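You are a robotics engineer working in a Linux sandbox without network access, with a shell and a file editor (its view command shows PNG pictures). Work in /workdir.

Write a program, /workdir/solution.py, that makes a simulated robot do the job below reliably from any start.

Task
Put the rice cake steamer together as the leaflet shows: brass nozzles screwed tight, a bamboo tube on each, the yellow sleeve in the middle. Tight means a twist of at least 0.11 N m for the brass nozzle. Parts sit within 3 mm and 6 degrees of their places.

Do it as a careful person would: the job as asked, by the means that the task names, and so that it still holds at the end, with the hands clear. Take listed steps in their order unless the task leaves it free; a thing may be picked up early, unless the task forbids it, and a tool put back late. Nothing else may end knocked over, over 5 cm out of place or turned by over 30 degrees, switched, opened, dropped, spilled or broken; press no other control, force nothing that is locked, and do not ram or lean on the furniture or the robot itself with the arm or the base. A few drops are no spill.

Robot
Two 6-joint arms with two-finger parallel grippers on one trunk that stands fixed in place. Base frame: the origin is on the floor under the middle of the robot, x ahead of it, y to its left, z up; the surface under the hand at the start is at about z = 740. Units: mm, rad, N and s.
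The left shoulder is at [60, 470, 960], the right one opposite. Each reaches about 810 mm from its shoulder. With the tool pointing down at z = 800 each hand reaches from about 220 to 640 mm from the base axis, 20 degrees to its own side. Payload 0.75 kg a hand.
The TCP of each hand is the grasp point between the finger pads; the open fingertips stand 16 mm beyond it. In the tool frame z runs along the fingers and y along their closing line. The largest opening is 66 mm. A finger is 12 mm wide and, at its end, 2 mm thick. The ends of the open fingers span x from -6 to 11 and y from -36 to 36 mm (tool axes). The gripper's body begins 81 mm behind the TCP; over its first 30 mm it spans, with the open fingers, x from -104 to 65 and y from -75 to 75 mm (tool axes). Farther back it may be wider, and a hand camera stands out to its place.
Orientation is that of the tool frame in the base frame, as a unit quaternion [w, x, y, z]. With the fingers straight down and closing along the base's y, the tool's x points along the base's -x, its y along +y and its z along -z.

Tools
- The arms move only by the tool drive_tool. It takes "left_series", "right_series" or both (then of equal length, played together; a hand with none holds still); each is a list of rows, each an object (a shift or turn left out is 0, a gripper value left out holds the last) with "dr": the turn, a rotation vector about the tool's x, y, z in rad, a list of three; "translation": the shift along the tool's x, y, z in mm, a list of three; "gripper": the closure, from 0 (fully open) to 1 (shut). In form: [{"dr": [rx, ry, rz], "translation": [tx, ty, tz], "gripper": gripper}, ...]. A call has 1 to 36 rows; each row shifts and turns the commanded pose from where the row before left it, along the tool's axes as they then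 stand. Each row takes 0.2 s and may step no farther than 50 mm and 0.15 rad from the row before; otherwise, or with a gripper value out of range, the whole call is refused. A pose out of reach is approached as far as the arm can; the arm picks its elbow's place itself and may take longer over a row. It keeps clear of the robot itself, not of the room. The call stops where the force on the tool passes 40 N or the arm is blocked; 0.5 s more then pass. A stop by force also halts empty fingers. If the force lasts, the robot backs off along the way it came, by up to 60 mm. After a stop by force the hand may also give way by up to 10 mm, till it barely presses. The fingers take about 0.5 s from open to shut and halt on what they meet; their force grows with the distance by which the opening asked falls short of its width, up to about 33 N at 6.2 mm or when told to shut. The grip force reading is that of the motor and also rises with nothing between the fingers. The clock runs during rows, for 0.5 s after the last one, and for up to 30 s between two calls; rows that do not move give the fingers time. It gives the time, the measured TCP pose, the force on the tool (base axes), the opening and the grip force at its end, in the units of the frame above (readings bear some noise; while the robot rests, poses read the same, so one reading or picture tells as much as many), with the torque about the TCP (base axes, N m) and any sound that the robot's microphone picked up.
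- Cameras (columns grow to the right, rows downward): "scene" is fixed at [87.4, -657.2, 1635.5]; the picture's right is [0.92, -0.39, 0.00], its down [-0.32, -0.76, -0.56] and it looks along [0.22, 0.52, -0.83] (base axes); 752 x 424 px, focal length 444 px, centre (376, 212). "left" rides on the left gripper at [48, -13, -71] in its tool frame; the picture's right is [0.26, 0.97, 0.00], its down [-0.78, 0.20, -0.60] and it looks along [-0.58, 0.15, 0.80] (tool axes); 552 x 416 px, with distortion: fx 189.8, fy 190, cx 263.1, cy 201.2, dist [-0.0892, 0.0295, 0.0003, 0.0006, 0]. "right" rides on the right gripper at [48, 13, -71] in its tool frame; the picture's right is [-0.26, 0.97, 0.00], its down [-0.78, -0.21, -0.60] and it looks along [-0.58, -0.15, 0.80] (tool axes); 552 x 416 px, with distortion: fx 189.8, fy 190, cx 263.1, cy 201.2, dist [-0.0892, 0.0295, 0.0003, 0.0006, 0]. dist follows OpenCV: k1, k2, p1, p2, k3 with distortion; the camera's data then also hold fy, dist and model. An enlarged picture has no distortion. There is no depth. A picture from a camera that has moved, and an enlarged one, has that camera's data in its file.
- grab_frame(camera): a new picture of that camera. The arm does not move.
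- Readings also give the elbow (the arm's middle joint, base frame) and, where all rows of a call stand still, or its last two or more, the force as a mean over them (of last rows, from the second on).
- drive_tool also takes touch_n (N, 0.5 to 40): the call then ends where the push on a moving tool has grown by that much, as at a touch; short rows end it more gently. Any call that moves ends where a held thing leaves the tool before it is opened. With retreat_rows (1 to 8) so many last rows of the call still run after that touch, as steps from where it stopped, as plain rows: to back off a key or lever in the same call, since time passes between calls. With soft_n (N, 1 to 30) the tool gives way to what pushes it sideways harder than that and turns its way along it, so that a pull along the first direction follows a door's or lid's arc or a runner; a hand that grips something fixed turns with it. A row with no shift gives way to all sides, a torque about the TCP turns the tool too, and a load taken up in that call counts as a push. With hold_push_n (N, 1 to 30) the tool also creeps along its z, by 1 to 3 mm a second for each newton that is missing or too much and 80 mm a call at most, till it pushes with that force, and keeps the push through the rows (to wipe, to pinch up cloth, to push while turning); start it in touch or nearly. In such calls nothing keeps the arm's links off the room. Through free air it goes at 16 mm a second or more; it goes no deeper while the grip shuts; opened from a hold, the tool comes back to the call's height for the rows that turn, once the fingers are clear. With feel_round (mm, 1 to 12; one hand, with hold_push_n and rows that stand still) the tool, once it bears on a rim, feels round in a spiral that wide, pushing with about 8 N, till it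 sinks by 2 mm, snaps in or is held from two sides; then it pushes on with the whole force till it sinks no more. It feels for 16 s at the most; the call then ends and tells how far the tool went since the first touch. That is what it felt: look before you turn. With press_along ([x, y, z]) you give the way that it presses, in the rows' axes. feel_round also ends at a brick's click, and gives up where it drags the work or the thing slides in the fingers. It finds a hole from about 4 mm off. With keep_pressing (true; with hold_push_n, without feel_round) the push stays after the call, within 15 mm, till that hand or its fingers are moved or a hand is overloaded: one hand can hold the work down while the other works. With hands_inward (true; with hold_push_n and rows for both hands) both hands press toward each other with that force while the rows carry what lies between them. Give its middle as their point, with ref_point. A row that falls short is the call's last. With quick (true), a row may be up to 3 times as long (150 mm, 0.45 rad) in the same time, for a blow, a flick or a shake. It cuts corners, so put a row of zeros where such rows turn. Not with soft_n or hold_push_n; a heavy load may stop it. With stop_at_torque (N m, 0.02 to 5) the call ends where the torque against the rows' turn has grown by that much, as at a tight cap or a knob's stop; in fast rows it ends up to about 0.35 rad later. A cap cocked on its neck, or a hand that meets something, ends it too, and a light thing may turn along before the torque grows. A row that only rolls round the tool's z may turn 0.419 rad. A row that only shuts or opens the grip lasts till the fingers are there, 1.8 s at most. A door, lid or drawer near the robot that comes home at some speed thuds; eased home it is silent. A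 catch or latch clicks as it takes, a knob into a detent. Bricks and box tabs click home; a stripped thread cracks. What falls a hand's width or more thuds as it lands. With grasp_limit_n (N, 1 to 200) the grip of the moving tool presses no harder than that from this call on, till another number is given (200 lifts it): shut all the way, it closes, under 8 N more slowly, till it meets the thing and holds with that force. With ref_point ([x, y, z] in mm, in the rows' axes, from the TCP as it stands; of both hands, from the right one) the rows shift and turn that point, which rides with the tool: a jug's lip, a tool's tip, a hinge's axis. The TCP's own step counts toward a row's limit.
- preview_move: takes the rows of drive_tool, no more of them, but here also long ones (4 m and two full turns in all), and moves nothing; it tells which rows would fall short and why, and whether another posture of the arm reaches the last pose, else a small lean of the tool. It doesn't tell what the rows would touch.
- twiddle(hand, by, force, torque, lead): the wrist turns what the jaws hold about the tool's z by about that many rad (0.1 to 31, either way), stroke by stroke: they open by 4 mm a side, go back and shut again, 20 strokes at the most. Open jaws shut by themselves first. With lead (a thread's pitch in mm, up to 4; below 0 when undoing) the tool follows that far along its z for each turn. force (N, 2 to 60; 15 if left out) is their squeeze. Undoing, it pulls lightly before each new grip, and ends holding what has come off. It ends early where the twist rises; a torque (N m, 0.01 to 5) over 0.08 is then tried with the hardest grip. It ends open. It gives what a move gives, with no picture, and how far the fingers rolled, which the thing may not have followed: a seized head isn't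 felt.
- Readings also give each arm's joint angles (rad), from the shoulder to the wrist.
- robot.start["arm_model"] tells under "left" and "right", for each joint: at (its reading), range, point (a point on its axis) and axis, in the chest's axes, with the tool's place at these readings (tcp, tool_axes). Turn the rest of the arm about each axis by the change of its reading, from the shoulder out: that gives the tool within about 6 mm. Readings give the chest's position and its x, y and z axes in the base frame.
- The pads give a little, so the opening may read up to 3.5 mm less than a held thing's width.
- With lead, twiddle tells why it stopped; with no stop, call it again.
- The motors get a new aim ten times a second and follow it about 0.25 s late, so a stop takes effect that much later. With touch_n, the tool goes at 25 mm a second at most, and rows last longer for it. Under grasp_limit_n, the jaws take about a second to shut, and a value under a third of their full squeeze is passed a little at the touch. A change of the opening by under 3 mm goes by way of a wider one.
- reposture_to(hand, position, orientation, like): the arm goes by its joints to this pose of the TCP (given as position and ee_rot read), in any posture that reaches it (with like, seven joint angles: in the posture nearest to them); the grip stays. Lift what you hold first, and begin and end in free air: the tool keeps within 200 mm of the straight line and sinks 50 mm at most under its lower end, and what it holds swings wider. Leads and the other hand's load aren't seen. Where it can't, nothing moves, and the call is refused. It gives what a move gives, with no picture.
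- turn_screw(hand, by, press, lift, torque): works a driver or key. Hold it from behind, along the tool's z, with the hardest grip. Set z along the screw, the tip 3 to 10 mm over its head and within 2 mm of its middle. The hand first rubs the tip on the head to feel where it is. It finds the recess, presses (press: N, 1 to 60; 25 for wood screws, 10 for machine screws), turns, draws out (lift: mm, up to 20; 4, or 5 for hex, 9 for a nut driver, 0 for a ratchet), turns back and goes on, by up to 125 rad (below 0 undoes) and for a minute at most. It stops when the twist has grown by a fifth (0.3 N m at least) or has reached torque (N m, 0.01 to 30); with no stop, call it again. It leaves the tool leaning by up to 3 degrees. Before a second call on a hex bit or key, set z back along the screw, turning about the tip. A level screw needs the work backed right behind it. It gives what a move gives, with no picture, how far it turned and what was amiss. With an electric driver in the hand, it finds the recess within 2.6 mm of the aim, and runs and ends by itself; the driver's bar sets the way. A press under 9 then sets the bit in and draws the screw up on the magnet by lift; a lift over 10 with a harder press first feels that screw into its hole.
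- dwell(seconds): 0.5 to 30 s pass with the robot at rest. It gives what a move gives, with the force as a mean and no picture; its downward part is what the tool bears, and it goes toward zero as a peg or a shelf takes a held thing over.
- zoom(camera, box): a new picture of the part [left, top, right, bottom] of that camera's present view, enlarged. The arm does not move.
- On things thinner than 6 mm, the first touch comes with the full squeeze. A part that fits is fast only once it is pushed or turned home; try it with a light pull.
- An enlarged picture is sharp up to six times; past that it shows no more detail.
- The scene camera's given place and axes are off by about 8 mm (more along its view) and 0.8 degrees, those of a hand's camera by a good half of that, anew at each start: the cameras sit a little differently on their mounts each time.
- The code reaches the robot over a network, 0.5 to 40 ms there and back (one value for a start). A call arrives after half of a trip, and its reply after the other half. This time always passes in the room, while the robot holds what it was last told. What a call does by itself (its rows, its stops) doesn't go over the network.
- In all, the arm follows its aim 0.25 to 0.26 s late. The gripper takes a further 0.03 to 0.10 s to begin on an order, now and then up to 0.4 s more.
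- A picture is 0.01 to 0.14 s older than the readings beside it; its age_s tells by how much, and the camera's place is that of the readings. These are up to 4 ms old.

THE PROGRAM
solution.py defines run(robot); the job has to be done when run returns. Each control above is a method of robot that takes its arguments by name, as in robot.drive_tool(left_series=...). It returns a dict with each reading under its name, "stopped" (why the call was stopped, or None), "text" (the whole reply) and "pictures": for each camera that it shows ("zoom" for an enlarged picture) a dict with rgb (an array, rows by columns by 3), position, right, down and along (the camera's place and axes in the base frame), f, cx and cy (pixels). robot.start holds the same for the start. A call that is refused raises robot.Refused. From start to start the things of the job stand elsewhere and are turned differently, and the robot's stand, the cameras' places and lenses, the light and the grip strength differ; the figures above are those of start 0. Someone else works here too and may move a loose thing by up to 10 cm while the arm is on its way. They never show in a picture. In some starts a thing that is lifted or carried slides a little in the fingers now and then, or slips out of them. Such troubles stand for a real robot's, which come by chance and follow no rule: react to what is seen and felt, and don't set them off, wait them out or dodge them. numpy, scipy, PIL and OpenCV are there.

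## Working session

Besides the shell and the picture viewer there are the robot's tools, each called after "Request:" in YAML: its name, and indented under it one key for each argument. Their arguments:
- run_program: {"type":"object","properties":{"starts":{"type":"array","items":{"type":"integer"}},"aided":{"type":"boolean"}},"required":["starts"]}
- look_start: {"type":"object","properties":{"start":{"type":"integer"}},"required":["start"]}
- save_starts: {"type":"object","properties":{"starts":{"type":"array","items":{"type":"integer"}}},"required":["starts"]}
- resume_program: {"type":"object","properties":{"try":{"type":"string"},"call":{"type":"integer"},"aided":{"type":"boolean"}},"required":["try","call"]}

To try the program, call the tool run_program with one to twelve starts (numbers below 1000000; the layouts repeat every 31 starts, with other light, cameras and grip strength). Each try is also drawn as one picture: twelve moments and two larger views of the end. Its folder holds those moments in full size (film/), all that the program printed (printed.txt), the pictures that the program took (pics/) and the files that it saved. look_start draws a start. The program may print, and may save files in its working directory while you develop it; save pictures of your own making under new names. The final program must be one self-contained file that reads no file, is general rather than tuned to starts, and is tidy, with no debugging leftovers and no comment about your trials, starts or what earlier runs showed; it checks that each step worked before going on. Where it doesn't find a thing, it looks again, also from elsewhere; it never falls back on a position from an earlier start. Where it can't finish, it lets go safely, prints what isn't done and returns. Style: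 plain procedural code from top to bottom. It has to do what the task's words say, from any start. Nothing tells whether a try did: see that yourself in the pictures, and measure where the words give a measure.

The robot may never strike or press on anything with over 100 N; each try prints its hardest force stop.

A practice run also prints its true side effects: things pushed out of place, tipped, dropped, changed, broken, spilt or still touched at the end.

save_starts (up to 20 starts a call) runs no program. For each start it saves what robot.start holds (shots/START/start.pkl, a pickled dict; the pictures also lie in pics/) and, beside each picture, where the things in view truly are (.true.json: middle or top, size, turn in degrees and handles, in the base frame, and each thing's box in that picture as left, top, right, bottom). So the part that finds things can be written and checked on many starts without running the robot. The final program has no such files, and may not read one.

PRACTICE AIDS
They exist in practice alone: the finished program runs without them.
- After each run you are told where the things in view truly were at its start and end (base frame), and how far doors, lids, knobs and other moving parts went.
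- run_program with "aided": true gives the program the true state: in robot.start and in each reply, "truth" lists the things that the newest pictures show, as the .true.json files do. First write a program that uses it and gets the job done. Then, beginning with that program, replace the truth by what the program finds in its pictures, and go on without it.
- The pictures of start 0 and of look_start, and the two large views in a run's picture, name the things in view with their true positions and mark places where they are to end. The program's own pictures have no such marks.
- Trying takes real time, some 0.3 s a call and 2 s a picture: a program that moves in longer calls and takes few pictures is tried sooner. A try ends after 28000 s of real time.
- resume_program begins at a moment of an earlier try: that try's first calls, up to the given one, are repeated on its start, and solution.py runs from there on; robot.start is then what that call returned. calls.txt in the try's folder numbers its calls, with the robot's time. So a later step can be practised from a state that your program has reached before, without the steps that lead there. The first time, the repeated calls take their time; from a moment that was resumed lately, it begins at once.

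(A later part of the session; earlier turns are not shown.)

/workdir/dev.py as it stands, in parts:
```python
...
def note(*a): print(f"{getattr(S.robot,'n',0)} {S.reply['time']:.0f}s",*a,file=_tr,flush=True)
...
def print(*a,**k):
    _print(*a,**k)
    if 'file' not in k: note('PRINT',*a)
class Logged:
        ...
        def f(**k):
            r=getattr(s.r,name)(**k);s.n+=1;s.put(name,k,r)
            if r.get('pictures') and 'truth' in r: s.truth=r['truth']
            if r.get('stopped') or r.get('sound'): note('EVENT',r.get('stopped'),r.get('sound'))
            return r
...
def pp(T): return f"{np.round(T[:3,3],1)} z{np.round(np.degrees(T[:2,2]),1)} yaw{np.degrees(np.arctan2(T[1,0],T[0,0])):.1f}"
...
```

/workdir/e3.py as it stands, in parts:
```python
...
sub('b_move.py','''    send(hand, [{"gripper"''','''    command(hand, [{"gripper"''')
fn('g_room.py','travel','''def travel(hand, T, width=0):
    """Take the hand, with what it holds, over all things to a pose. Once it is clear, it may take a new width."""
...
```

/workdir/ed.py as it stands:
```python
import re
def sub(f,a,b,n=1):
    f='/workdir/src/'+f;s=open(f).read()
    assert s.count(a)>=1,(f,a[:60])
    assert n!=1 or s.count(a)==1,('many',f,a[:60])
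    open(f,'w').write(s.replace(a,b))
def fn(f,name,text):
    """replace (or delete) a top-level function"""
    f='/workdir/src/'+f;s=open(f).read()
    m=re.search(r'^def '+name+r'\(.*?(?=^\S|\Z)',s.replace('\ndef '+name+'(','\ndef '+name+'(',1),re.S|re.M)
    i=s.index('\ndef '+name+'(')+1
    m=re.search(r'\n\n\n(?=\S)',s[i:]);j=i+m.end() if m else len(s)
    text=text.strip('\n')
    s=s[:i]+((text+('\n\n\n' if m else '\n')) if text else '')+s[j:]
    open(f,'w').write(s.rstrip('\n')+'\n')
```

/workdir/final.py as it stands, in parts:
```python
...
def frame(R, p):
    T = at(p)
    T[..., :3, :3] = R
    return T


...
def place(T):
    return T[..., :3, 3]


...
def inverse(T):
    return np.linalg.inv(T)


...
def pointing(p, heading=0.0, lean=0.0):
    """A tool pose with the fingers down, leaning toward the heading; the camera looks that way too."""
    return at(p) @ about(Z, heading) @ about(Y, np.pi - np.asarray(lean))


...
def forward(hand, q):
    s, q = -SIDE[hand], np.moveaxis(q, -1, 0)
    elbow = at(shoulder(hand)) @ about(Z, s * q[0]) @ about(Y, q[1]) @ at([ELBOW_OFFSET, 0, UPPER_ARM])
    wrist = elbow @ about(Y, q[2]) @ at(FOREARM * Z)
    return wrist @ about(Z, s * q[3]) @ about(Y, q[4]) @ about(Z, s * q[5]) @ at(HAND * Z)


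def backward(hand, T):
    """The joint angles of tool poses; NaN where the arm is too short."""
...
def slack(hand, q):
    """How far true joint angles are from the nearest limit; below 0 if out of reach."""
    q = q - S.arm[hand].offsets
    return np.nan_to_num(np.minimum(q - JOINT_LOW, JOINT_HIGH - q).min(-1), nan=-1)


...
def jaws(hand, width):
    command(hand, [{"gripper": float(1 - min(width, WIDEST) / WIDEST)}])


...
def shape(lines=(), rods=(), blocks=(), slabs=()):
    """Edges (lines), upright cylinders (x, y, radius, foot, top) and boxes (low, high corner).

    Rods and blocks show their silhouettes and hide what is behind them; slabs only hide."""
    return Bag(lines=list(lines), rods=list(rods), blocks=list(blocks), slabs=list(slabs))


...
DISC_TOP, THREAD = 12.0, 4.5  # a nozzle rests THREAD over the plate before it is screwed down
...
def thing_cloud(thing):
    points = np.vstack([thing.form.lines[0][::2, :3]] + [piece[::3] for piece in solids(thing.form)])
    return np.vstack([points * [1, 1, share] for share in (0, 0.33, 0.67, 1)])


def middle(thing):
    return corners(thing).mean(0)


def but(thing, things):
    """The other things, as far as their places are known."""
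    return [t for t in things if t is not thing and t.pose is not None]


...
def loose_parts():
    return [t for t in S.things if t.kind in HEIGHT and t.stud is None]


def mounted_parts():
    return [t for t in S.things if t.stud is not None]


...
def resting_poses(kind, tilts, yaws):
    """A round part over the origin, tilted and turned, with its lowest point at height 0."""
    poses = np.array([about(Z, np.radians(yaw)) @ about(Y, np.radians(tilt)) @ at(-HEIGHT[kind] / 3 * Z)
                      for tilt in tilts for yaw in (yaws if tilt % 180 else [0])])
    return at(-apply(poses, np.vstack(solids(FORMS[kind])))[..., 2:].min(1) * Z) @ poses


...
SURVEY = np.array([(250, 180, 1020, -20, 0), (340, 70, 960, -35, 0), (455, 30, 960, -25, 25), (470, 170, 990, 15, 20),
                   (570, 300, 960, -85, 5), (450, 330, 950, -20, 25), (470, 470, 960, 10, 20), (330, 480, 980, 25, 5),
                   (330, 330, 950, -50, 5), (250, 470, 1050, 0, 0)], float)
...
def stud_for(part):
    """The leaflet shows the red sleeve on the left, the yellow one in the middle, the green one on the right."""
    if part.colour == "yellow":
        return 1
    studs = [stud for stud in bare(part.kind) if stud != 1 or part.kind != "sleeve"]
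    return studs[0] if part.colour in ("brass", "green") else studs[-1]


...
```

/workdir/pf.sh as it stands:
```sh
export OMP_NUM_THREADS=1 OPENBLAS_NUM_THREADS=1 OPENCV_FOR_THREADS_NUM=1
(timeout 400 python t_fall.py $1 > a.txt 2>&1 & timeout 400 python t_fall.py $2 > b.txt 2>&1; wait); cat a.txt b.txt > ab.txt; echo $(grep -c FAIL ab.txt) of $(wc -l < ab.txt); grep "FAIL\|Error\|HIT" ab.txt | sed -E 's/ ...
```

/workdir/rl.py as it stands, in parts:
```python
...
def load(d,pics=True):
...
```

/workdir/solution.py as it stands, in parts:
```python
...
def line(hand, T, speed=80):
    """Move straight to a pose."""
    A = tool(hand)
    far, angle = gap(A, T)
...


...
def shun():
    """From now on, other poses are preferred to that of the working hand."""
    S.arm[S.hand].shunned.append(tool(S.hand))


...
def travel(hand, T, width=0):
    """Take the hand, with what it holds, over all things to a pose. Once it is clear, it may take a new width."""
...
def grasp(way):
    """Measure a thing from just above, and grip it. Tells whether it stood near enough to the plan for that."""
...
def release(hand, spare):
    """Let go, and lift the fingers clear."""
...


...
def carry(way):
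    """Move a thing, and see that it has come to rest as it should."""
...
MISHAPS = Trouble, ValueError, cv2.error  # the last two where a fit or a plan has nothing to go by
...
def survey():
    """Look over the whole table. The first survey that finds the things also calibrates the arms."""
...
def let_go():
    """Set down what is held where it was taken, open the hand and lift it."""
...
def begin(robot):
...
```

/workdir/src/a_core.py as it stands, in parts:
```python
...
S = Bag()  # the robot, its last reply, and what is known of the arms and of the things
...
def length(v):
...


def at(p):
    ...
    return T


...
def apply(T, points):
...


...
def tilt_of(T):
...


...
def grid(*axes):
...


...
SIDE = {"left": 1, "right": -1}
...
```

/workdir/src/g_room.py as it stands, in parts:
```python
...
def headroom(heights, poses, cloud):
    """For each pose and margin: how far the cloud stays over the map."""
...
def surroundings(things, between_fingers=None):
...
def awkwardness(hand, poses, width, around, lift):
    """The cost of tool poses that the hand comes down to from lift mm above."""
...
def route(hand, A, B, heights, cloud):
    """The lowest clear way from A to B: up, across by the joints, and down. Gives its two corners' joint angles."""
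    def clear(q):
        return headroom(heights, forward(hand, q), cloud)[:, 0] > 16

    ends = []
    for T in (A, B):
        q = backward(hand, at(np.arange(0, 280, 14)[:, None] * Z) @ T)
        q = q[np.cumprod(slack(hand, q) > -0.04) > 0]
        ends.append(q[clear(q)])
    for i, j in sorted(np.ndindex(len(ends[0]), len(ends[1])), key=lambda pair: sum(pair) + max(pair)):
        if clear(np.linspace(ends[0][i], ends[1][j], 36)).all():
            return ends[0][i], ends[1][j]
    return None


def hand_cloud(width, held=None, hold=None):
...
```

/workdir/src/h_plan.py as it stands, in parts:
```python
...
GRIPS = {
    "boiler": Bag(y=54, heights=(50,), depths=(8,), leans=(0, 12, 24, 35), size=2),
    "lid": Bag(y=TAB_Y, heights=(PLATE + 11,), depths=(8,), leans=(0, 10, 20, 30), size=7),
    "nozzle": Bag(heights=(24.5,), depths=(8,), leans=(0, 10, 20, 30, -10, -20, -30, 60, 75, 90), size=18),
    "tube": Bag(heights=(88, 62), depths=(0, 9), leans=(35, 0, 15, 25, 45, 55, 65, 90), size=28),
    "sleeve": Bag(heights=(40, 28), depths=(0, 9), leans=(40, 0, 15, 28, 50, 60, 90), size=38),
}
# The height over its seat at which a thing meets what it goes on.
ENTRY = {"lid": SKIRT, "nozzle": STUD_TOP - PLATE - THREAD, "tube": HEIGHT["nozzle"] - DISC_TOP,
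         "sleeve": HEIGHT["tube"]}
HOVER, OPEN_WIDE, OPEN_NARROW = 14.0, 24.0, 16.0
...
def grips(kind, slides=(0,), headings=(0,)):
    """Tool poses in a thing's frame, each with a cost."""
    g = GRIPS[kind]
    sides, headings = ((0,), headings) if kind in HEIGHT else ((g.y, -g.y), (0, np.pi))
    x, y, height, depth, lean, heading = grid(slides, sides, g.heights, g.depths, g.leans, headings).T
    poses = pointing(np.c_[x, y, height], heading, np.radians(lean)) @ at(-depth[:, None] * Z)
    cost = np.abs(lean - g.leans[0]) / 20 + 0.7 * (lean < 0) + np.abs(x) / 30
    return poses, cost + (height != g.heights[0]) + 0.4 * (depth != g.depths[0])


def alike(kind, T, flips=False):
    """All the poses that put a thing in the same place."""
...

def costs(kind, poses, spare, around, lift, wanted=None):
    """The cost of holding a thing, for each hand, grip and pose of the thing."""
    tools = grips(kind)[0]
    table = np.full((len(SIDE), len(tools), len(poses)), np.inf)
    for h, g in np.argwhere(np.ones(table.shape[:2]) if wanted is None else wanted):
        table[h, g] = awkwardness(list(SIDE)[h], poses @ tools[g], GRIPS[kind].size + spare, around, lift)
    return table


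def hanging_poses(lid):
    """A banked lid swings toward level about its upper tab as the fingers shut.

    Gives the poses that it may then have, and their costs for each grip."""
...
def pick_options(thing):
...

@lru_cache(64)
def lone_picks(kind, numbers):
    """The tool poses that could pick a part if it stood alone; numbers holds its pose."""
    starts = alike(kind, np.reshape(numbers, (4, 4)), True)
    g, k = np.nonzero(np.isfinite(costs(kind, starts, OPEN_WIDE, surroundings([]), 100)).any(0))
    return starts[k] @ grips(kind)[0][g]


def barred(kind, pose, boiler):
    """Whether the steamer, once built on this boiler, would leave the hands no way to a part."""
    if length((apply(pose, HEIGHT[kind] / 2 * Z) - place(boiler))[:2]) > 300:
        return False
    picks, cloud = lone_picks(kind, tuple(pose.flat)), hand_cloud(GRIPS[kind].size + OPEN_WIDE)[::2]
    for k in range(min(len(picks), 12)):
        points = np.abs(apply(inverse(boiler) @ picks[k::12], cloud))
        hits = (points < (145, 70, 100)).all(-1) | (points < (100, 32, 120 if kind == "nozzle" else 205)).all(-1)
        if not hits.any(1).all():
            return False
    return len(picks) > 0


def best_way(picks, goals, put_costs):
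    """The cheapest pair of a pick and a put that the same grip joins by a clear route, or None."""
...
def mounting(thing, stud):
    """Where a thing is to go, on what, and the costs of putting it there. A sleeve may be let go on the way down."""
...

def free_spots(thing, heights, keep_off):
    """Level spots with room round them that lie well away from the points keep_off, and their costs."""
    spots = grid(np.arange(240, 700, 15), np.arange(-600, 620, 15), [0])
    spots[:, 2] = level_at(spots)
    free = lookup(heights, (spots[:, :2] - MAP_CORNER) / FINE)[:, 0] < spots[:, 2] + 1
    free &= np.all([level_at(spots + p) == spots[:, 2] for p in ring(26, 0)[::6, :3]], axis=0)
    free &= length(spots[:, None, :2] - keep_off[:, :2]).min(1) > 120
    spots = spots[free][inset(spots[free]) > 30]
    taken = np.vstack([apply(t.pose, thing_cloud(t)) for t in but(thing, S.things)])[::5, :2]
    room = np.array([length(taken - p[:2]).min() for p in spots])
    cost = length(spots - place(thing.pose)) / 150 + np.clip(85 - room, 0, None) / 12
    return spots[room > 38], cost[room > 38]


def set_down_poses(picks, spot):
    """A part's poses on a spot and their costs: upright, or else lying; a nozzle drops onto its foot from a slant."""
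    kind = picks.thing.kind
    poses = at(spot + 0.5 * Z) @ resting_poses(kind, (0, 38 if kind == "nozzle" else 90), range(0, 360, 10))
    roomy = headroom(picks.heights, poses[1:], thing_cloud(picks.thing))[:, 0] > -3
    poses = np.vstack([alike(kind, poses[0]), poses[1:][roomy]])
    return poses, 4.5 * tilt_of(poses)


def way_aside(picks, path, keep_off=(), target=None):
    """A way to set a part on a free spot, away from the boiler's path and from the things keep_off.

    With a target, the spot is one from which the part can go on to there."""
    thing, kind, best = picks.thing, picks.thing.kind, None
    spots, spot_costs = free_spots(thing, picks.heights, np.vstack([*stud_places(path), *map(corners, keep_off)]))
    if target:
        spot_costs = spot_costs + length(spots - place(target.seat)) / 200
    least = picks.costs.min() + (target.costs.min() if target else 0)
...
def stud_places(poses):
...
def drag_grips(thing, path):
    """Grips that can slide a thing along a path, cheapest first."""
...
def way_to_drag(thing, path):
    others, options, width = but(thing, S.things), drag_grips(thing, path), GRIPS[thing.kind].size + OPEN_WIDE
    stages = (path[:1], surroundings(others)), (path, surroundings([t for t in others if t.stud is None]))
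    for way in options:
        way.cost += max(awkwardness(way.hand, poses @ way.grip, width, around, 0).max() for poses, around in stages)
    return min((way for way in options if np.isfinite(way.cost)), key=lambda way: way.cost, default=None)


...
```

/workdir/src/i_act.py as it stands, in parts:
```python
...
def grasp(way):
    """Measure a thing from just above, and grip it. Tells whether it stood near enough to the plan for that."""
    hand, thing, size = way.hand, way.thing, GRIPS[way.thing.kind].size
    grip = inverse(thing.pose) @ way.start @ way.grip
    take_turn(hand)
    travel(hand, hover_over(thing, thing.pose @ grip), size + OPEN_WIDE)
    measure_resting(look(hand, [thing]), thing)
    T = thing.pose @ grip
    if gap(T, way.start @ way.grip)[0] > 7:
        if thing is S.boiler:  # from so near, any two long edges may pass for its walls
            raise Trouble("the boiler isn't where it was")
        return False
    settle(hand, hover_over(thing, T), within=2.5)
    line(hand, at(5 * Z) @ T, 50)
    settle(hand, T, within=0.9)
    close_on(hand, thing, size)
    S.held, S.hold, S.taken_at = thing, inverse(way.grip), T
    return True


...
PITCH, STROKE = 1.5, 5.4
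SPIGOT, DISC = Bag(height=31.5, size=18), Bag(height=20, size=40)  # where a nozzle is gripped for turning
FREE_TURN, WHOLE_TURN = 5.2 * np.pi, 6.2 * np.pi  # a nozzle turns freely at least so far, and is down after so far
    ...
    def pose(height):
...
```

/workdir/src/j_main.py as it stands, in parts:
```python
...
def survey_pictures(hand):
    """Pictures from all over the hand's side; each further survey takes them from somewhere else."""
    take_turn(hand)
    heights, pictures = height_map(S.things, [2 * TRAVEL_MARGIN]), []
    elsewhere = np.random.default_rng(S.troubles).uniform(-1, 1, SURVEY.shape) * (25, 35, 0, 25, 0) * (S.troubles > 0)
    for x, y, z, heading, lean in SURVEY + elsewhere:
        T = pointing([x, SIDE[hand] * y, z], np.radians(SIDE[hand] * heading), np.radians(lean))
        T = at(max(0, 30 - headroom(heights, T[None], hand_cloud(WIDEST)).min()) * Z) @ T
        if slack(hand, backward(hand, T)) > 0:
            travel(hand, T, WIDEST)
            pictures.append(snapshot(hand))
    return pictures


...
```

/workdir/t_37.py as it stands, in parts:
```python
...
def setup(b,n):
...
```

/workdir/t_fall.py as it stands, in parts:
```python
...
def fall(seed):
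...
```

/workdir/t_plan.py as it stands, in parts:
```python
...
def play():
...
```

```bash
cd /workdir; grep -n "\.size\b" src/*.py | grep -v "^src/[cd]"; cat > t_37c.py <<'E'
exec(open('t_37.py').read().split('for b in')[0])
n=setup((384,92,120),(283,77,-128));h='right'
for tr in range(1,15):
  el=np.random.default_rng(tr).uniform(-1,1,SURVEY.shape)*(25,35,0,25,0);o=[]
  for x,y,z,hd,ln in SURVEY+el:
    T=pointing([x,-y,z],D(-hd),D(ln));o.append(slack(h,backward(h,T)))
  x,y,z,hd,ln=(SURVEY+el)[4];T=pointing([x,-y,z],D(-hd),D(ln))
  print(tr,np.round(o,2),place(T),backward(h,T))
c=json.load(open('runs/039_start37/pics/1249_right.json'));C=frame(np.array([c['right'],c['down'],c['along']]).T,c['position'])
M=frame(Rotation.from_matrix(np.array([[-0.26,0.97,0],[-0.78,-0.21,-0.6],[-0.58,-0.15,0.8]]).T).as_matrix(),[48,13,-71]);T=C@inverse(M);print(pp(T),backward(h,T))
E
python t_37c.py
```

```text
src/h_plan.py:47:        table[h, g] = awkwardness(list(SIDE)[h], poses @ tools[g], GRIPS[kind].size + spare, around, lift)
src/h_plan.py:82:    picks, cloud = lone_picks(kind, tuple(pose.flat)), hand_cloud(GRIPS[kind].size + OPEN_WIDE)[::2]
src/h_plan.py:103:        cloud = hand_cloud(GRIPS[thing.kind].size, thing, inverse(way.grip))
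src/h_plan.py:225:    others, options, width = but(thing, S.things), drag_grips(thing, path), GRIPS[thing.kind].size + OPEN_WIDE
src/i_act.py:67:    hand, thing, size = way.hand, way.thing, GRIPS[way.thing.kind].size
src/i_act.py:89:    jaws(hand, GRIPS[thing.kind].size + spare)
src/i_act.py:258:                or opening(hand) < SPIGOT.size - 2.5):
src/i_act.py:285:    travel(hand, pose(SPIGOT.height + 30), SPIGOT.size + OPEN_NARROW)
src/i_act.py:291:            jaws(hand, DISC.size + OPEN_NARROW)
src/i_act.py:296:        close_on(hand, nozzle, grip.size)
src/i_act.py:302:        jaws(hand, grip.size + OPEN_NARROW)
src/j_main.py:207:        if S.held and S.taken_at is not None and opening(hand) > GRIPS[S.held.kind].size - 5:
1 [0.68 0.71 0.5  0.77 0.4  0.52 0.69 0.6  0.57 0.52] [ 582.52 -284.63  960.  ] [ 0.32  0.72  0.82  0.06  1.55 -0.74]
2 [0.67 0.59 0.45 0.85 0.56 0.55 0.67 0.53 0.62 0.5 ] [ 562.3  -300.77  960.  ] [ 0.3   0.61  1.01  0.07  1.47 -0.95]
3 [0.67 0.66 0.58 0.63 0.64 0.55 0.73 0.56 0.6  0.53] [ 545.07 -333.14  960.  ] [ 0.24  0.53  1.15  0.09  1.46 -1.41]
4 [0.66 0.71 0.46 0.89 0.43 0.48 0.64 0.6  0.58 0.49] [ 580.24 -331.    960.  ] [ 0.23  0.7   0.85  0.09  1.6  -1.57]
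5 [0.67 0.66 0.3  0.67 0.36 0.55 0.64 0.51 0.54 0.52] [ 572.78 -284.    960.  ] [ 0.32  0.73  0.78  0.09  1.62 -1.54]
6 [0.66 0.67 0.62 0.53 0.36 0.51 0.71 0.56 0.5  0.54] [ 576.37 -273.56  960.  ] [ 0.33  0.74  0.78  0.08  1.59 -1.15]
7 [0.68 0.52 0.56 0.83 0.49 0.48 0.62 0.5  0.5  0.53] [ 555.77 -276.21  960.  ] [ 0.34  0.66  0.91  0.09  1.57 -1.54]
8 [0.68 0.66 0.59 0.72 0.15 0.47 0.63 0.53 0.63 0.52] [ 590.57 -275.51  960.  ] [ 0.32  0.85  0.57  0.09  1.7  -1.34]
9 [0.65 0.68 0.34 0.74 0.61 0.53 0.67 0.47 0.55 0.53] [ 558.99 -319.78  960.  ] [ 0.27  0.56  1.09  0.06  1.43 -0.8 ]
10 [0.65 0.71 0.44 0.71 0.63 0.47 0.64 0.49 0.61 0.51] [ 556.31 -324.73  960.  ] [ 0.26  0.54  1.12  0.06  1.42 -0.82]
11 [0.67 0.54 0.62 0.7  0.16 0.54 0.72 0.5  0.54 0.53] [ 594.05 -279.32  960.  ] [ 0.31  0.84  0.58  0.08  1.68 -1.17]
12 [0.68 0.7  0.67 0.82 0.53 0.49 0.64 0.58 0.58 0.53] [ 578.53 -331.26  960.  ] [ 0.24  0.64  0.96  0.07  1.49 -0.92]
13 [0.67 0.64 0.68 0.71 0.59 0.59 0.63 0.47 0.6  0.52] [ 557.41 -319.37  960.  ] [ 0.26  0.58  1.06  0.08  1.47 -1.19]
14 [0.66 0.69 0.3  0.59 0.55 0.49 0.68 0.52 0.56 0.5 ] [ 568.14 -327.41  960.  ] [ 0.24  0.62  0.98  0.08  1.51 -1.31]
[ 592.1 -275.9  960.7] z[-3.   4.4] yaw-87.8 [ 0.32  0.99  0.3   0.09  1.88 -1.27]
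```

```bash
cd /workdir; cp -r src src_038; python - <<'E'
from ed import *
sub('g_room.py','''    for T in (A, B):
        q = backward(hand, at(np.arange(0, 280, 14)[:, None] * Z) @ T)
        q = q[np.cumprod(slack(hand, q) > -0.04) > 0]
''','''    for T, least in ((A, np.clip(slack(hand, backward(hand, A)) - 0.01, -0.5, -0.04)), (B, -0.04)):
        q = backward(hand, at(np.arange(0, 280, 14)[:, None] * Z) @ T)
        q = q[np.cumprod(slack(hand, q) > least) > 0]
''')
sub('j_main.py','if slack(hand, backward(hand, T)) > 0:','if slack(hand, backward(hand, T)) > 0.12:')
sub('h_plan.py','''# The height over its seat at which a thing meets what it goes on.
''','''# A fallen nozzle lies with its spigot's tip on the table. It may also be gripped across its disc, with these leans.
FALLEN_TILT, DISC_SIZE, DISC_LEANS = 119, 40, np.outer((1, -1), (75, 90, 105, 120, 135, 155)).ravel()
# The height over its seat at which a thing meets what it goes on.
''')
sub('h_plan.py','''    return poses, cost + (height != g.heights[0]) + 0.4 * (depth != g.depths[0])
''','''    cost += (height != g.heights[0]) + 0.4 * (depth != g.depths[0])
    if kind != "nozzle":
        return poses, cost
    across_disc = pointing(DISC_TOP / 2 * Z, 0, np.radians(DISC_LEANS)) @ at(-5 * Z)
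    return np.vstack([poses, across_disc]), np.r_[cost, np.full(len(across_disc), 5)]


def thickness(kind, grip):
    """What a grip has between the pads."""
    return DISC_SIZE if kind == "nozzle" and grip[2, 3] < DISC_TOP else GRIPS[kind].size
''')
fn('h_plan.py','costs','''
def costs(kind, poses, spare, around, lift, wanted=None):
    """The cost of holding a thing, for each hand, grip and pose of the thing."""
    tools = grips(kind)[0]
    table = np.full((len(SIDE), len(tools), len(poses)), np.inf)
    for h, g in np.argwhere(np.ones(table.shape[:2]) if wanted is None else wanted):
        size = thickness(kind, tools[g])
        apt = (size != DISC_SIZE) | (tilt_of(poses) > 0.5)
        if apt.any():
            table[h, g, apt] = awkwardness(list(SIDE)[h], poses[apt] @ tools[g], size + spare, around, lift)
    return table
''')
sub('h_plan.py','''    """The tool poses that could pick a part if it stood alone; numbers holds its pose."""
    starts = alike(kind, np.reshape(numbers, (4, 4)), True)
    g, k = np.nonzero(np.isfinite(costs(kind, starts, OPEN_WIDE, surroundings([]), 100)).any(0))
    return starts[k] @ grips(kind)[0][g]
''','''    """The hand's points in each pose that could pick a part if it stood alone; numbers holds the part's pose."""
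    starts, tools = alike(kind, np.reshape(numbers, (4, 4)), True), grips(kind)[0]
    clouds = [apply(grip, hand_cloud(thickness(kind, grip) + OPEN_WIDE)[::2]) for grip in tools]
    fine = np.argwhere(np.isfinite(costs(kind, starts, OPEN_WIDE, surroundings([]), 100)).any(0))
    return np.array([apply(starts[k], clouds[g]) for g, k in fine], np.float32)
''')
sub('h_plan.py','@lru_cache(64)\ndef lone_picks','@lru_cache(24)\ndef lone_picks')
sub('h_plan.py','''    picks, cloud = lone_picks(kind, tuple(pose.flat)), hand_cloud(GRIPS[kind].size + OPEN_WIDE)[::2]
''','''    picks = lone_picks(kind, tuple(pose.flat))
''')
sub('h_plan.py','apply(inverse(boiler) @ picks[k::12], cloud)','apply(inverse(boiler), picks[k::12])')
sub('h_plan.py','hand_cloud(GRIPS[thing.kind].size, thing, inverse(way.grip))','hand_cloud(thickness(thing.kind, way.grip), thing, inverse(way.grip))')
sub('h_plan.py','''    others, options, width = but(thing, S.things), drag_grips(thing, path), GRIPS[thing.kind].size + OPEN_WIDE
''','''    others, options = but(thing, S.things), drag_grips(thing, path)
''')
sub('h_plan.py','''    for way in options:
        way.cost += max(''','''    for way in options:
        width = thickness(thing.kind, way.grip) + OPEN_WIDE
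        way.cost += max(''')
fn('h_plan.py','set_down_poses','''
def cost_of_righting(poses, around):
    """The cost of picking a nozzle from each lying pose by a grip that can stand it up."""
    righting = [tilt_of(grips("nozzle")[0]) > 1.5] * len(SIDE)
    return 8 + costs("nozzle", poses, OPEN_WIDE, around, 100, righting).min((0, 1))


def set_down_poses(picks, spot, tilts):
    """A part's poses on a spot: upright, and with these tilts where there is room for them."""
    poses = at(spot + 0.5 * Z) @ resting_poses(picks.thing.kind, (0, *tilts), range(0, 360, 10))
    roomy = headroom(picks.heights, poses[1:], thing_cloud(picks.thing))[:, 0] > -3
    return np.vstack([alike(picks.thing.kind, poses[0]), poses[1:][roomy]])
''')
fn('h_plan.py','way_aside','''
def way_to_spot(picks, spot, boiler, target):
    """A way to set a part on a spot: upright, or else lying; a nozzle drops onto its foot from a slant."""
    kind, wanted = picks.thing.kind, np.isfinite(picks.costs.min(2))
    goals = set_down_poses(picks, spot, [38 if kind == "nozzle" else 90])
    way = best_way(picks, goals, costs(kind, goals, OPEN_WIDE, picks.around, 100, wanted) + 4.5 * tilt_of(goals))
    if way is None and kind == "nozzle" and tilt_of(picks.thing.pose) > 1:
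        goals = set_down_poses(picks, spot, [FALLEN_TILT])
        onward = cost_of_righting(goals, picks.around)
        way = best_way(picks, goals, costs(kind, goals, OPEN_WIDE, picks.around, 100, wanted) + onward)
        target = None
    if way is None:
        return None
    rest = way.goal if tilt_of(way.goal) > 1 else goals[0]
    way.under, way.entry = None, 0
    if target:
        again = costs(kind, alike(kind, rest, True), OPEN_WIDE, picks.around, 100, np.isfinite(target.costs.min(2)))
        way.onward = (again.min(2) + target.costs.min(2) + grips(kind)[1]).min()
    else:
        way.onward = np.inf if barred(kind, rest, boiler) else 0
    return way


def way_aside(picks, path, keep_off=(), target=None):
    """A way to set a part on a free spot, away from the boiler's path and from the things keep_off.

    With a target, the spot is one from which the part can go on to there."""
    spots, spot_costs = free_spots(picks, np.vstack([*stud_places(path), *map(corners, keep_off)]))
    if target:
        spot_costs = spot_costs + length(spots - place(target.seat)) / 200
    least = picks.costs.min() + (target.costs.min() if target else 0)
    tried, best = np.full((1, 3), np.inf), None
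    for k in np.argsort(spot_costs):
        if np.isinf(least) or len(tried) > 60 or (best and best.cost < spot_costs[k] + least + 2.5):
            break
        if length(tried - spots[k]).min() < 35:
            continue
        tried = np.vstack([tried, spots[k]])
        way = way_to_spot(picks, spots[k], path[-1], target)
        if way:
            way.cost += spot_costs[k] + way.onward
            best = way if way.cost < (best.cost if best else np.inf) else best
    return best
''')
sub('h_plan.py','return 8 + costs("nozzle"','return 16 + costs("nozzle"')
sub('h_plan.py','''def free_spots(thing, heights, keep_off):
    """Level spots with room round them that lie well away from the points keep_off, and their costs."""
    spots = grid(''','''def free_spots(picks, keep_off):
    """Level spots with room round them that lie well away from the points keep_off, and their costs."""
    thing, heights = picks.thing, picks.heights
    spots = grid(''')
sub('h_plan.py','''def set_down_poses(picks, spot, tilts):
    """A part's poses on a spot: upright, and with these tilts where there is room for them."""''','''def set_down_poses(picks, spot, tilt):
    """A part's poses on a spot: upright, and with this tilt to all sides where there is room."""''')
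sub('h_plan.py','(0, *tilts), range(0, 360, 10)','(0, tilt), range(0, 360, 10)')
sub('h_plan.py','[38 if kind == "nozzle" else 90]','38 if kind == "nozzle" else 90')
sub('h_plan.py','[FALLEN_TILT])','FALLEN_TILT)')
sub('i_act.py','way.hand, way.thing, GRIPS[way.thing.kind].size','way.hand, way.thing, thickness(way.thing.kind, way.grip)')
sub('i_act.py','S.held, S.hold, S.taken_at = thing, inverse(way.grip), T','S.held, S.hold, S.held_size, S.taken_at = thing, inverse(way.grip), size, T')
sub('i_act.py','jaws(hand, GRIPS[thing.kind].size + spare)','jaws(hand, S.held_size + spare)')
sub('j_main.py','GRIPS[S.held.kind].size - 5','S.held_size - 5')
sub('i_act.py','Bag(height=20, size=40)','Bag(height=20, size=DISC_SIZE)')
E
grep -n "def apply" -A4 src/a_core.py; timeout 200 python t_37.py | cut -c1-300
```

```text
66:def apply(T, points):
67-    return points @ np.swapaxes(T[..., :3, :3], -1, -2) + (place(T) if T.ndim == 2 else place(T)[..., None, :])
68-
69-
70-def inverse(T):
(378, 85, 120) barred True lone 27 picks [] far -4.0
  aside None
  aside+ None
   9s L:drag0x0>[408  43]y90(1.6)l L:n90>[351 288](15.8) L:n0(0.3) L:t35(0.1) R:t35(0.2) R:t35(0.2) R:s40(0.7) R:s50(4.3) R:s60(6.8)
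Traceback (most recent call last):
  File "/workdir/t_37.py", line 10, in <module>
    print(b,'barred',barred('nozzle',n.pose,S.boiler.pose),'lone',len(lone_picks('nozzle',tuple(n.pose.flat))),'picks',[(h,GRIPS['nozzle'].leans[g],k,round(p.costs[h,g,k],1)) for h,g,k in np.argwhere(np.isfinite(p.costs)).tolist()],'far',out_of_reach(S.boiler.pose).round())
                                                                                                                           ~~~~~~~~~~~~~~~~~~~~~^^^
IndexError: tuple index out of range
```

```bash
cd /workdir; sed -i 's/timeout 400/timeout 500/g' pf.sh; sh pf.sh "$(seq -s ' ' 0 39)" "$(seq -s ' ' 40 79)"; head -24 ab.txt | sed -E 's/\[ +/[/g; s/ +/ /g' | cut -c1-170
```

```text
8 of 80
18 L22 B[408 -52] N[539 7] yaw-128 gap59 3s R:drag0x0>[384 -60]y110(0.0)l FAIL no hand gets at the brass nozzle
19 L8 B[391 -20] N[512 -19] yaw147 gap31 5s s> R:drag0x-0>[352 -20]y90(0.0)l FAIL no hand gets at the brass nozzle
22 L14 B[400 84] N[430 -93] yaw172 gap62 14s n> n> n> n> n> n> n> n> n> FAIL LOOP
25 L8 B[391 -20] N[472 -164] yaw81 gap12 17s s> t> s> FAIL no hand gets at the brass nozzle
26 L14 B[400 84] N[307 138] yaw63 gap29 7s FAIL no hand gets at the brass nozzle
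38 L3 B[423 36] N[544 -145] yaw-59 gap74 1s t> FAIL no hand gets at the brass nozzle
63 L6 B[384 36] N[522 -73] yaw-178 gap62 2s s> s> FAIL no hand gets at the brass nozzle
67 L14 B[400 84] N[322 -110] yaw-66 gap56 14s n> n> n> n> n> n> n> n> n> FAIL LOOP
0 L14 B[400 84] N[378 -103] yaw45 gap47 5s L:n0(0.4) R:t35>[465 -225](1.0) R:n120>[400 -136](23.5) R:n90>[376 -112](16.1) L:n20(4.2)
1 L6 B[384 36] N[465 -24] yaw163 gap5 6s R:t35>[330 -165](1.2) L:drag0x-0>[344 36]y90(0.0)l L:n10(1.3) R:n120>[330 -259](29.8) R:n75>[330 -277](13.1) R:n30(3.4)
2 L14 B[400 84] N[343 258] yaw33 gap81 2s L:n0(0.5) L:n10(0.7) L:n90>[349 245](9.5) L:n0(1.1)
3 L14 B[400 84] N[326 252] yaw-150 gap87 3s L:n0(0.5) L:n10(0.7) L:n90>[339 235](12.1) L:n0(0.2)
4 L11 B[368 -51] N[481 -32] yaw155 gap31 3s R:n120>[510 -94](27.0) R:n90>[510 -97](11.1) R:n60(3.8)
5 L11 B[368 -51] N[454 -15] yaw103 gap5 5s R:drag0x-0>[327 -60]y80(1.6)l R:n155>[461 -140](30.4) R:n90>[480 -82](11.4) L:n10(2.9)
6 L6 B[384 36] N[520 127] yaw-117 gap63 4s L:n10(1.4) L:n120>[523 169](24.1) L:n90>[493 217](9.3) L:n20(1.7)
7 L22 B[408 -52] N[351 149] yaw2 gap58 2s R:n20(1.2) L:n75>[352 165](9.9) L:n0(0.5)
8 L11 B[368 -51] N[504 -104] yaw-76 gap66 2s L:n30(1.8) L:n10(0.8) R:n90>[510 -97](13.1) R:n60(3.8)
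9 L6 B[384 36] N[379 -134] yaw2 gap17 3s L:drag0x0>[344 52]y110(1.6)l R:n90>[391 -157](15.6) R:n30(1.7)
10 L14 B[400 84] N[317 264] yaw54 gap104 1s L:n90>[333 246](9.1) L:n0(0.5)
11 L3 B[423 36] N[437 286] yaw74 gap98 1s R:n10(0.6) L:n0(0.4) L:n75(4.8)
12 L8 B[391 -20] N[516 -133] yaw65 gap19 8s R:s40>[465 -300](2.8) R:drag0x-0>[360 -4]y90(0.0)l L:n20(1.4) L:n0(0.3) R:n120>[476 -155](24.5) R:n90>[510 -82](12.6) R:n60(4.
13 L22 B[408 -52] N[507 120] yaw94 gap51 1s L:n90>[457 148](9.6) L:n30(1.8)
14 L3 B[423 36] N[292 -92] yaw-46 gap60 4s L:n135>[439 240](25.0) L:n90>[454 245](9.6) L:n10(0.6)
15 L22 B[408 -52] N[495 -93] yaw16 gap13 9s R:t35>[405 -465](2.0) L:t35>[345 165](2.4) R:drag0x-0>[344 -44]y90(1.6)l R:n120>[491 -125](23.8) R:n90>[496 -112](9.9) R:n30(3
16 L8 B[391 -20] N[372 -177] yaw125 gap22 9s R:drag0x-0>[392 -20]y140(0.0)l L:n10(0.8) R:s28>[465 -300](3.3) R:t45>[555 30](3.8) R:n120>[380 -248](24.4) R:n90>[370 -234](
17 L11 B[368 -51] N[506 130] yaw13 gap80 2s L:n120>[458 142](22.5) L:n75(5.9)
18 L22 B[408 -52] N[539 7] yaw-128 gap59 3s R:drag0x0>[384 -60]y110(0.0)l L:n20(1.3) FAIL no hand gets at the brass nozzle
19 L8 B[391 -20] N[512 -19] yaw147 gap31 5s R:s40>[465 -300](2.8) R:drag0x-0>[352 -20]y90(0.0)l L:n0(0.3) FAIL no hand gets at the brass nozzle
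20 L22 B[408 -52] N[382 -219] yaw36 gap16 7s R:drag0x-0>[392 -36]y150(0.0)l L:n30(2.1) L:n10(1.1) R:n105>[508 -184](27.1) R:n90>[361 -472](16.7) R:n30(3.0)
21 L5 B[400 28] N[312 160] yaw179 gap8 9s L:drag10x-1>[400 -27]y120(2.1)l L:n120>[320 161](22.9) L:n90>[379 350](12.4) L:n0(1.3)
22 L14 B[400 84] N[430 -93] yaw172 gap62 14s L:n0(0.4) R:n120>[424 -225](24.7) R:n90>[498 9](34.7) R:n90>[410 -86](33.4) R:n105>[426 -219](24.4) R:n90>[498 9](35.1) R:n90
23 L0 B[384 -84] N[423 -225] yaw41 gap57 3s R:n105>[439 -238](24.6) R:n90>[448 -247](10.6) R:n30(2.4)
```

```bash
cd /workdir; python - <<'E'
from ed import *
fn('h_plan.py','way_to_spot','''
def way_to_spot(picks, spot, boiler, target):
    """A way to set a part on a spot: upright, or else lying.

    A fallen nozzle drops onto its foot from a slant; failing that, it is laid so that the next grip can do it."""
    kind, wanted = picks.thing.kind, np.isfinite(picks.costs.min(2))
    fallen = kind == "nozzle" and tilt_of(picks.thing.pose) > 1
    goals = set_down_poses(picks, spot, 38 if kind == "nozzle" else 90)
    way = best_way(picks, goals, costs(kind, goals, OPEN_WIDE, picks.around, 100, wanted) + 4.5 * tilt_of(goals))
    if way is None and fallen:
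        goals = set_down_poses(picks, spot, FALLEN_TILT)
        righting = cost_of_righting(goals, picks.around)
        way = best_way(picks, goals, costs(kind, goals, OPEN_WIDE, picks.around, 100, wanted) + righting)
    if way is None:
        return None
    rest = way.goal if tilt_of(way.goal) > 1 else goals[0]
    way.under, way.entry = None, 0
    if target:
        again = costs(kind, alike(kind, rest, True), OPEN_WIDE, picks.around, 100, np.isfinite(target.costs.min(2)))
        way.onward = (again.min(2) + target.costs.min(2) + grips(kind)[1]).min(initial=10 if fallen else np.inf)
    else:
        way.onward = np.inf if barred(kind, rest, boiler) else 0
    return way
''')
E
cat > t_fd.py <<'E'
import sys;_c=sys.argv;sys.argv=['x'];exec(open('t_fall.py').read())
NM=list(GRIPS['nozzle'].leans)+[f'D{a}' for a in DISC_LEANS]
for seed in map(int,_c[1:]):
    s,n=fall(seed);r=play();p=pick_options(n)
    lone=costs('nozzle',alike('nozzle',n.pose),OPEN_WIDE,surroundings([]),100)
    print(seed,s,middle(n).round(),r[:230]);print('   B',pp(S.boiler.pose),'barred',barred('nozzle',n.pose,S.boiler.pose),'lone',{'LR'[h]+str(NM[g]) for h,g,k in np.argwhere(np.isfinite(lone))},'picks',{'LR'[h]+str(NM[g]) for h,g,k in np.argwhere(np.isfinite(p.costs))})
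    only=costs('nozzle',alike('nozzle',n.pose),OPEN_WIDE,surroundings([S.boiler,S.lid]+mounted_parts()),100);print('   steamer only',np.isfinite(only).sum(),[(t.kind[0],(middle(t)-middle(n))[:2].astype(int).tolist()) for t in but(n,loose_parts()) if length(middle(t)-middle(n))<230])
E
export OMP_NUM_THREADS=1 OPENBLAS_NUM_THREADS=1; (python t_fd.py 18 19 22 25 > a.txt 2>&1 & python t_fd.py 26 38 63 67 > b.txt 2>&1; wait); cat a.txt b.txt
```

```text
18 22 [540.   8. 758.] 4s R:drag0x0>[384 -60]y110(0.0)l L:n20(1.3) FAIL no hand gets at the brass nozzle
   B [384. -60. 740.] z[0. 0.] yaw-70.0 barred False lone {'RD75', 'RD-75'} picks {'RD-75'}
   steamer only 1 []
19 8 [512. -19. 758.] 6s R:s40>[ 465 -300](2.8) R:drag0x-0>[352 -20]y90(0.0)l L:n0(0.3) FAIL no hand gets at the brass nozzle
   B [352. -20. 740.] z[0. 0.] yaw-90.0 barred False lone {'LD-75', 'LD-90', 'LD75', 'L90', 'L75', 'LD90'} picks {'LD-90'}
   steamer only 1 [('s', [39, -211])]
22 14 [445. 138. 820.] 16s L:n0(0.4) R:n120>[ 424 -225](34.7) R:n90>[ 448 -172](21.6) R:s40>[510 -15](1.1) R:n10>[405 -90](13.8) L:n20>[555 225](10.5) L:n0(0.2) L:t35(0.5) R:t35(0.4) L:t35(0.7) R:s40(0.5) L:s40(6.6) R:s40>[ 375 -150](7.7) L:s60(5.4)
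   B [400.  84. 740.] z[0. 0.] yaw-130.0 barred True lone {'L-10', 'L0', 'L30', 'R60', 'L10', 'L60', 'L-30', 'L20', 'R75', 'L90', 'L-20', 'L75'} picks set()
   steamer only 0 []
25 8 [ 472. -165.  758.] 16s L:n30(1.9) L:n10(0.9) R:s40>[ 465 -360](3.3) R:t35>[ 360 -255](0.3) R:s40>[ 330 -165](1.4) FAIL no hand gets at the brass nozzle
   B [392. -20. 740.] z[0. 0.] yaw-60.0 barred True lone {'RD90', 'RD-120', 'RD-135', 'RD-90', 'RD105', 'RD135', 'RD155', 'RD-105', 'RD120', 'RD-155'} picks {'RD-135', 'RD135', 'RD155'}
   steamer only 8 [('s', [-7, -195]), ('s', [-142, 0]), ('t', [-112, -90])]
26 14 [307. 139. 758.] 7s L:n0(0.4) FAIL no hand gets at the brass nozzle
   B [400.  84. 740.] z[0. 0.] yaw-130.0 barred True lone {'LD90', 'LD-135', 'LD-155', 'RD155', 'LD155', 'LD75', 'LD-105', 'LD105', 'L90', 'LD120', 'LD135', 'LD-75', 'LD-90', 'L75', 'LD-120'} picks {'LD-75'}
   steamer only 1 [('s', [5, -197])]
38 3 [ 545. -145.  758.] 1s L:n10(0.6) R:t35>[ 420 -210](0.9) FAIL no hand gets at the brass nozzle
   B [424.  36. 740.] z[0. 0.] yaw-90.0 barred False lone set() picks set()
   steamer only 0 [('t', [-124, -64]), ('t', [43, 195])]
63 6 [522. -74. 758.] 2s L:n10(1.4) R:s28>[ 420 -210](3.3) R:s28>[ 330 -165](2.6) FAIL no hand gets at the brass nozzle
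   B [384.  36. 740.] z[0. 0.] yaw90.0 barred False lone set() picks set()
   steamer only 0 [('s', [-192, -91]), ('s', [-102, -136]), ('t', [12, -160])]
67 14 [445. 138. 820.] 11s L:n0(0.4) L:n135>[406 334](32.9) L:n75(5.4) L:t35(0.5) R:t35(0.4) L:t35(0.7) R:s40(0.5) L:s40(6.6) R:s40>[ 375 -150](7.7) L:s60(5.4)
   B [400.  84. 740.] z[0. 0.] yaw-130.0 barred True lone {'L30', 'L60', 'L10', 'R75', 'L-10', 'L-20', 'R60', 'L90', 'L20', 'L75', 'L-30', 'L0'} picks set()
   steamer only 0 []
```

```bash
cd /workdir; cat > t_fe.py <<'E'
import sys;_c=sys.argv;sys.argv=['x'];exec(open('t_fall.py').read())
NM=list(GRIPS['nozzle'].leans)+[f'D{a}' for a in DISC_LEANS]
for seed in map(int,_c[1:]):
    s,n=fall(seed);r=play();p=pick_options(n);G=grips('nozzle')[0]
    print(seed,[(t.kind,middle(t).round()) for t in loose_parts() if t.kind=='nozzle'])
    for h,g,k in np.argwhere(np.isfinite(p.costs))[:3]:
        hand=list(SIDE)[h];T=p.starts[k]@G[g];q=backward(hand,at(np.arange(0,280,14)[:,None]*Z)@T);cl=hand_cloud(40,n,inverse(G[g]))
        print('  ',hand,NM[g],(slack(hand,q)>-.04).sum(),headroom(p.heights,forward(hand,np.nan_to_num(q)),cl)[:12,0].round())
    w=way_aside(p,S.boiler.pose[None]);print('  ',w and w.cost)
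    t=mounting(n,stud_for(n));w=way_aside(p,S.boiler.pose[None],(),t);print('  ',w and w.cost,t.costs.min())
    sp,c=free_spots(p,stud_places(S.boiler.pose));print('  spots',len(sp))
E
export OMP_NUM_THREADS=1 OPENBLAS_NUM_THREADS=1; (python t_fe.py 18 19 > a.txt 2>&1 & python t_fe.py 26 25 > b.txt 2>&1; wait); cat a.txt b.txt
```

```text
18 [('nozzle', array([540.,   8., 758.]))]
   right D-75 20 [-40. -26. -12.   2.  16.  30.  44.  58.  72.  86. 100. 114.]
   None
   None 0.0
  spots 229
19 [('nozzle', array([512., -19., 758.]))]
   left D-90 17 [-16.  -2.  12.  26.  40.  54.  68.  82.  96. 110. 124. 138.]
   None
   None 0.0
  spots 344
26 [('nozzle', array([307., 139., 758.]))]
   left D-75 20 [-56. -42. -28. -14.   0.  14.  28.  42.  56.  70.  84.  98.]
   None
   None 0.0
  spots 400
25 [('nozzle', array([ 472., -165.,  758.]))]
   right D135 20 [-48. -34. -20.  -6.   8.  22.  36.  50.  64.  78.  92. 106.]
   right D135 20 [-48. -34. -20.  -6.   8.  22.  36.  50.  64.  78.  92. 106.]
   right D155 20 [-48. -34. -20.  -6.   8.  22.  36.  50.  64.  78.  92. 106.]
   None
   None 0.0
  spots 280
```

```bash
cd /workdir; python - <<'E'
from ed import *
fn('h_plan.py','set_down_poses','''
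def set_down_poses(picks, spot, tilt):
    """A part's poses on a spot: upright, and with this tilt to all sides where there is room."""
    kind = picks.thing.kind
    poses = at(spot + 0.5 * Z) @ resting_poses(kind, (0, tilt, -tilt), range(0, 360, 10))
    roomy = headroom(picks.heights, poses[1:], thing_cloud(picks.thing))[:, 0] > -3
    return np.vstack([alike(kind, poses[0]), poses[1:][roomy]])
''')
E
cat >> t_fe.py <<'E'
    if w is None:
      for k in np.argsort(c)[:200:25]:
        goals=set_down_poses(p,sp[k],119);a=costs('nozzle',goals,OPEN_WIDE,p.around,100,np.isfinite(p.costs.min(2)));b=cost_of_righting(goals,p.around)
        print(sp[k],len(goals),np.isfinite(a).sum(),np.isfinite(b).sum(),np.isfinite(a+b).sum(),best_way(p,goals,a+b))
E
export OMP_NUM_THREADS=1 OPENBLAS_NUM_THREADS=1; (python t_fe.py 18 19 26 > a.txt 2>&1 & python t_fe.py 25 > b.txt 2>&1; wait); cat a.txt b.txt | cut -c1-200
```

```text
18 []
   None
Traceback (most recent call last):
  File "/workdir/t_fe.py", line 10, in <module>
    t=mounting(n,stud_for(n));w=way_aside(p,S.boiler.pose[None],(),t);print('  ',w and w.cost,t.costs.min())
                 ~~~~~~~~^^^
  File "/workdir/src/j_main.py", line 170, in stud_for
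    return studs[0] if part.colour in ("brass", "green") else studs[-1]
           ~~~~~^^^
IndexError: list index out of range
25 []
   None
Traceback (most recent call last):
  File "/workdir/t_fe.py", line 10, in <module>
    t=mounting(n,stud_for(n));w=way_aside(p,S.boiler.pose[None],(),t);print('  ',w and w.cost,t.costs.min())
                 ~~~~~~~~^^^
  File "/workdir/src/j_main.py", line 170, in stud_for
    return studs[0] if part.colour in ("brass", "green") else studs[-1]
           ~~~~~^^^
IndexError: list index out of range
```

```bash
cd /workdir; cat build.sh
cat > x_fall.py <<'E'


def _try(f):
    try: f()
    except (*MISHAPS,S.robot.Refused) as e:
        print('trouble',e);S.troubles+=1;shun();let_go();survey()
def run(robot):
    begin(Logged(robot));survey();r=np.random.default_rng(int(abs(robot.start['left_position'][0]*10)))
    N=[t for t in S.things if t.kind=='nozzle'];here=S.boiler.pose[None]
    def topple(n):
        p=pick_options(n);sp,c=free_spots(p,stud_places(S.boiler.pose))
        for k in np.argsort(c+2*r.random(len(c))+9*(sp[:,0]<370))[:30]:
            g=at(sp[k]+14*Z)@resting_poses('nozzle',(100,-100),range(0,360,10))
            w=best_way(p,g,costs('nozzle',g,OPEN_WIDE,p.around,100,np.isfinite(p.costs.min(2)))+2*r.random(len(g)))
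            if w:
                w.under,w.entry=None,0
                if grasp(w): travel(w.hand,at(20*Z)@w.goal@w.grip);line(w.hand,w.goal@w.grip);release(w.hand,OPEN_WIDE)
                return
    for n in N: _try(lambda:topple(n))
    _try(survey)
    count={}
    for _ in range(9):
        for n in N:
            if n.pose is None or tilt_of(n.pose)<1: continue
            p=pick_options(n);c=count.get(id(n),0)
            if c==0:
                p.costs[:,:10]+=40;p.costs[:,10:]+=25*r.random(12)[:,None]
            if c==1: p.costs[:,:10]+=8*(r.random()<.6)
            w=way_aside(p,here)
            if w: count[id(n)]=c+1;note('SIZE',thickness('nozzle',w.grip));_try(lambda:carry(w));break
            note('no way',pp(n.pose))
        else: break
    raise RuntimeError('end of experiment')
E
cat src/*.py dev.py x_fall.py > solution.py; python -c "import solution"
```

```text
cd /workdir; cat src/*.py dev.py > solution.py
if [ -n "$1" ]; then sed -i "s/^RESUME=None/RESUME=('$1',$2)/" solution.py; fi
```

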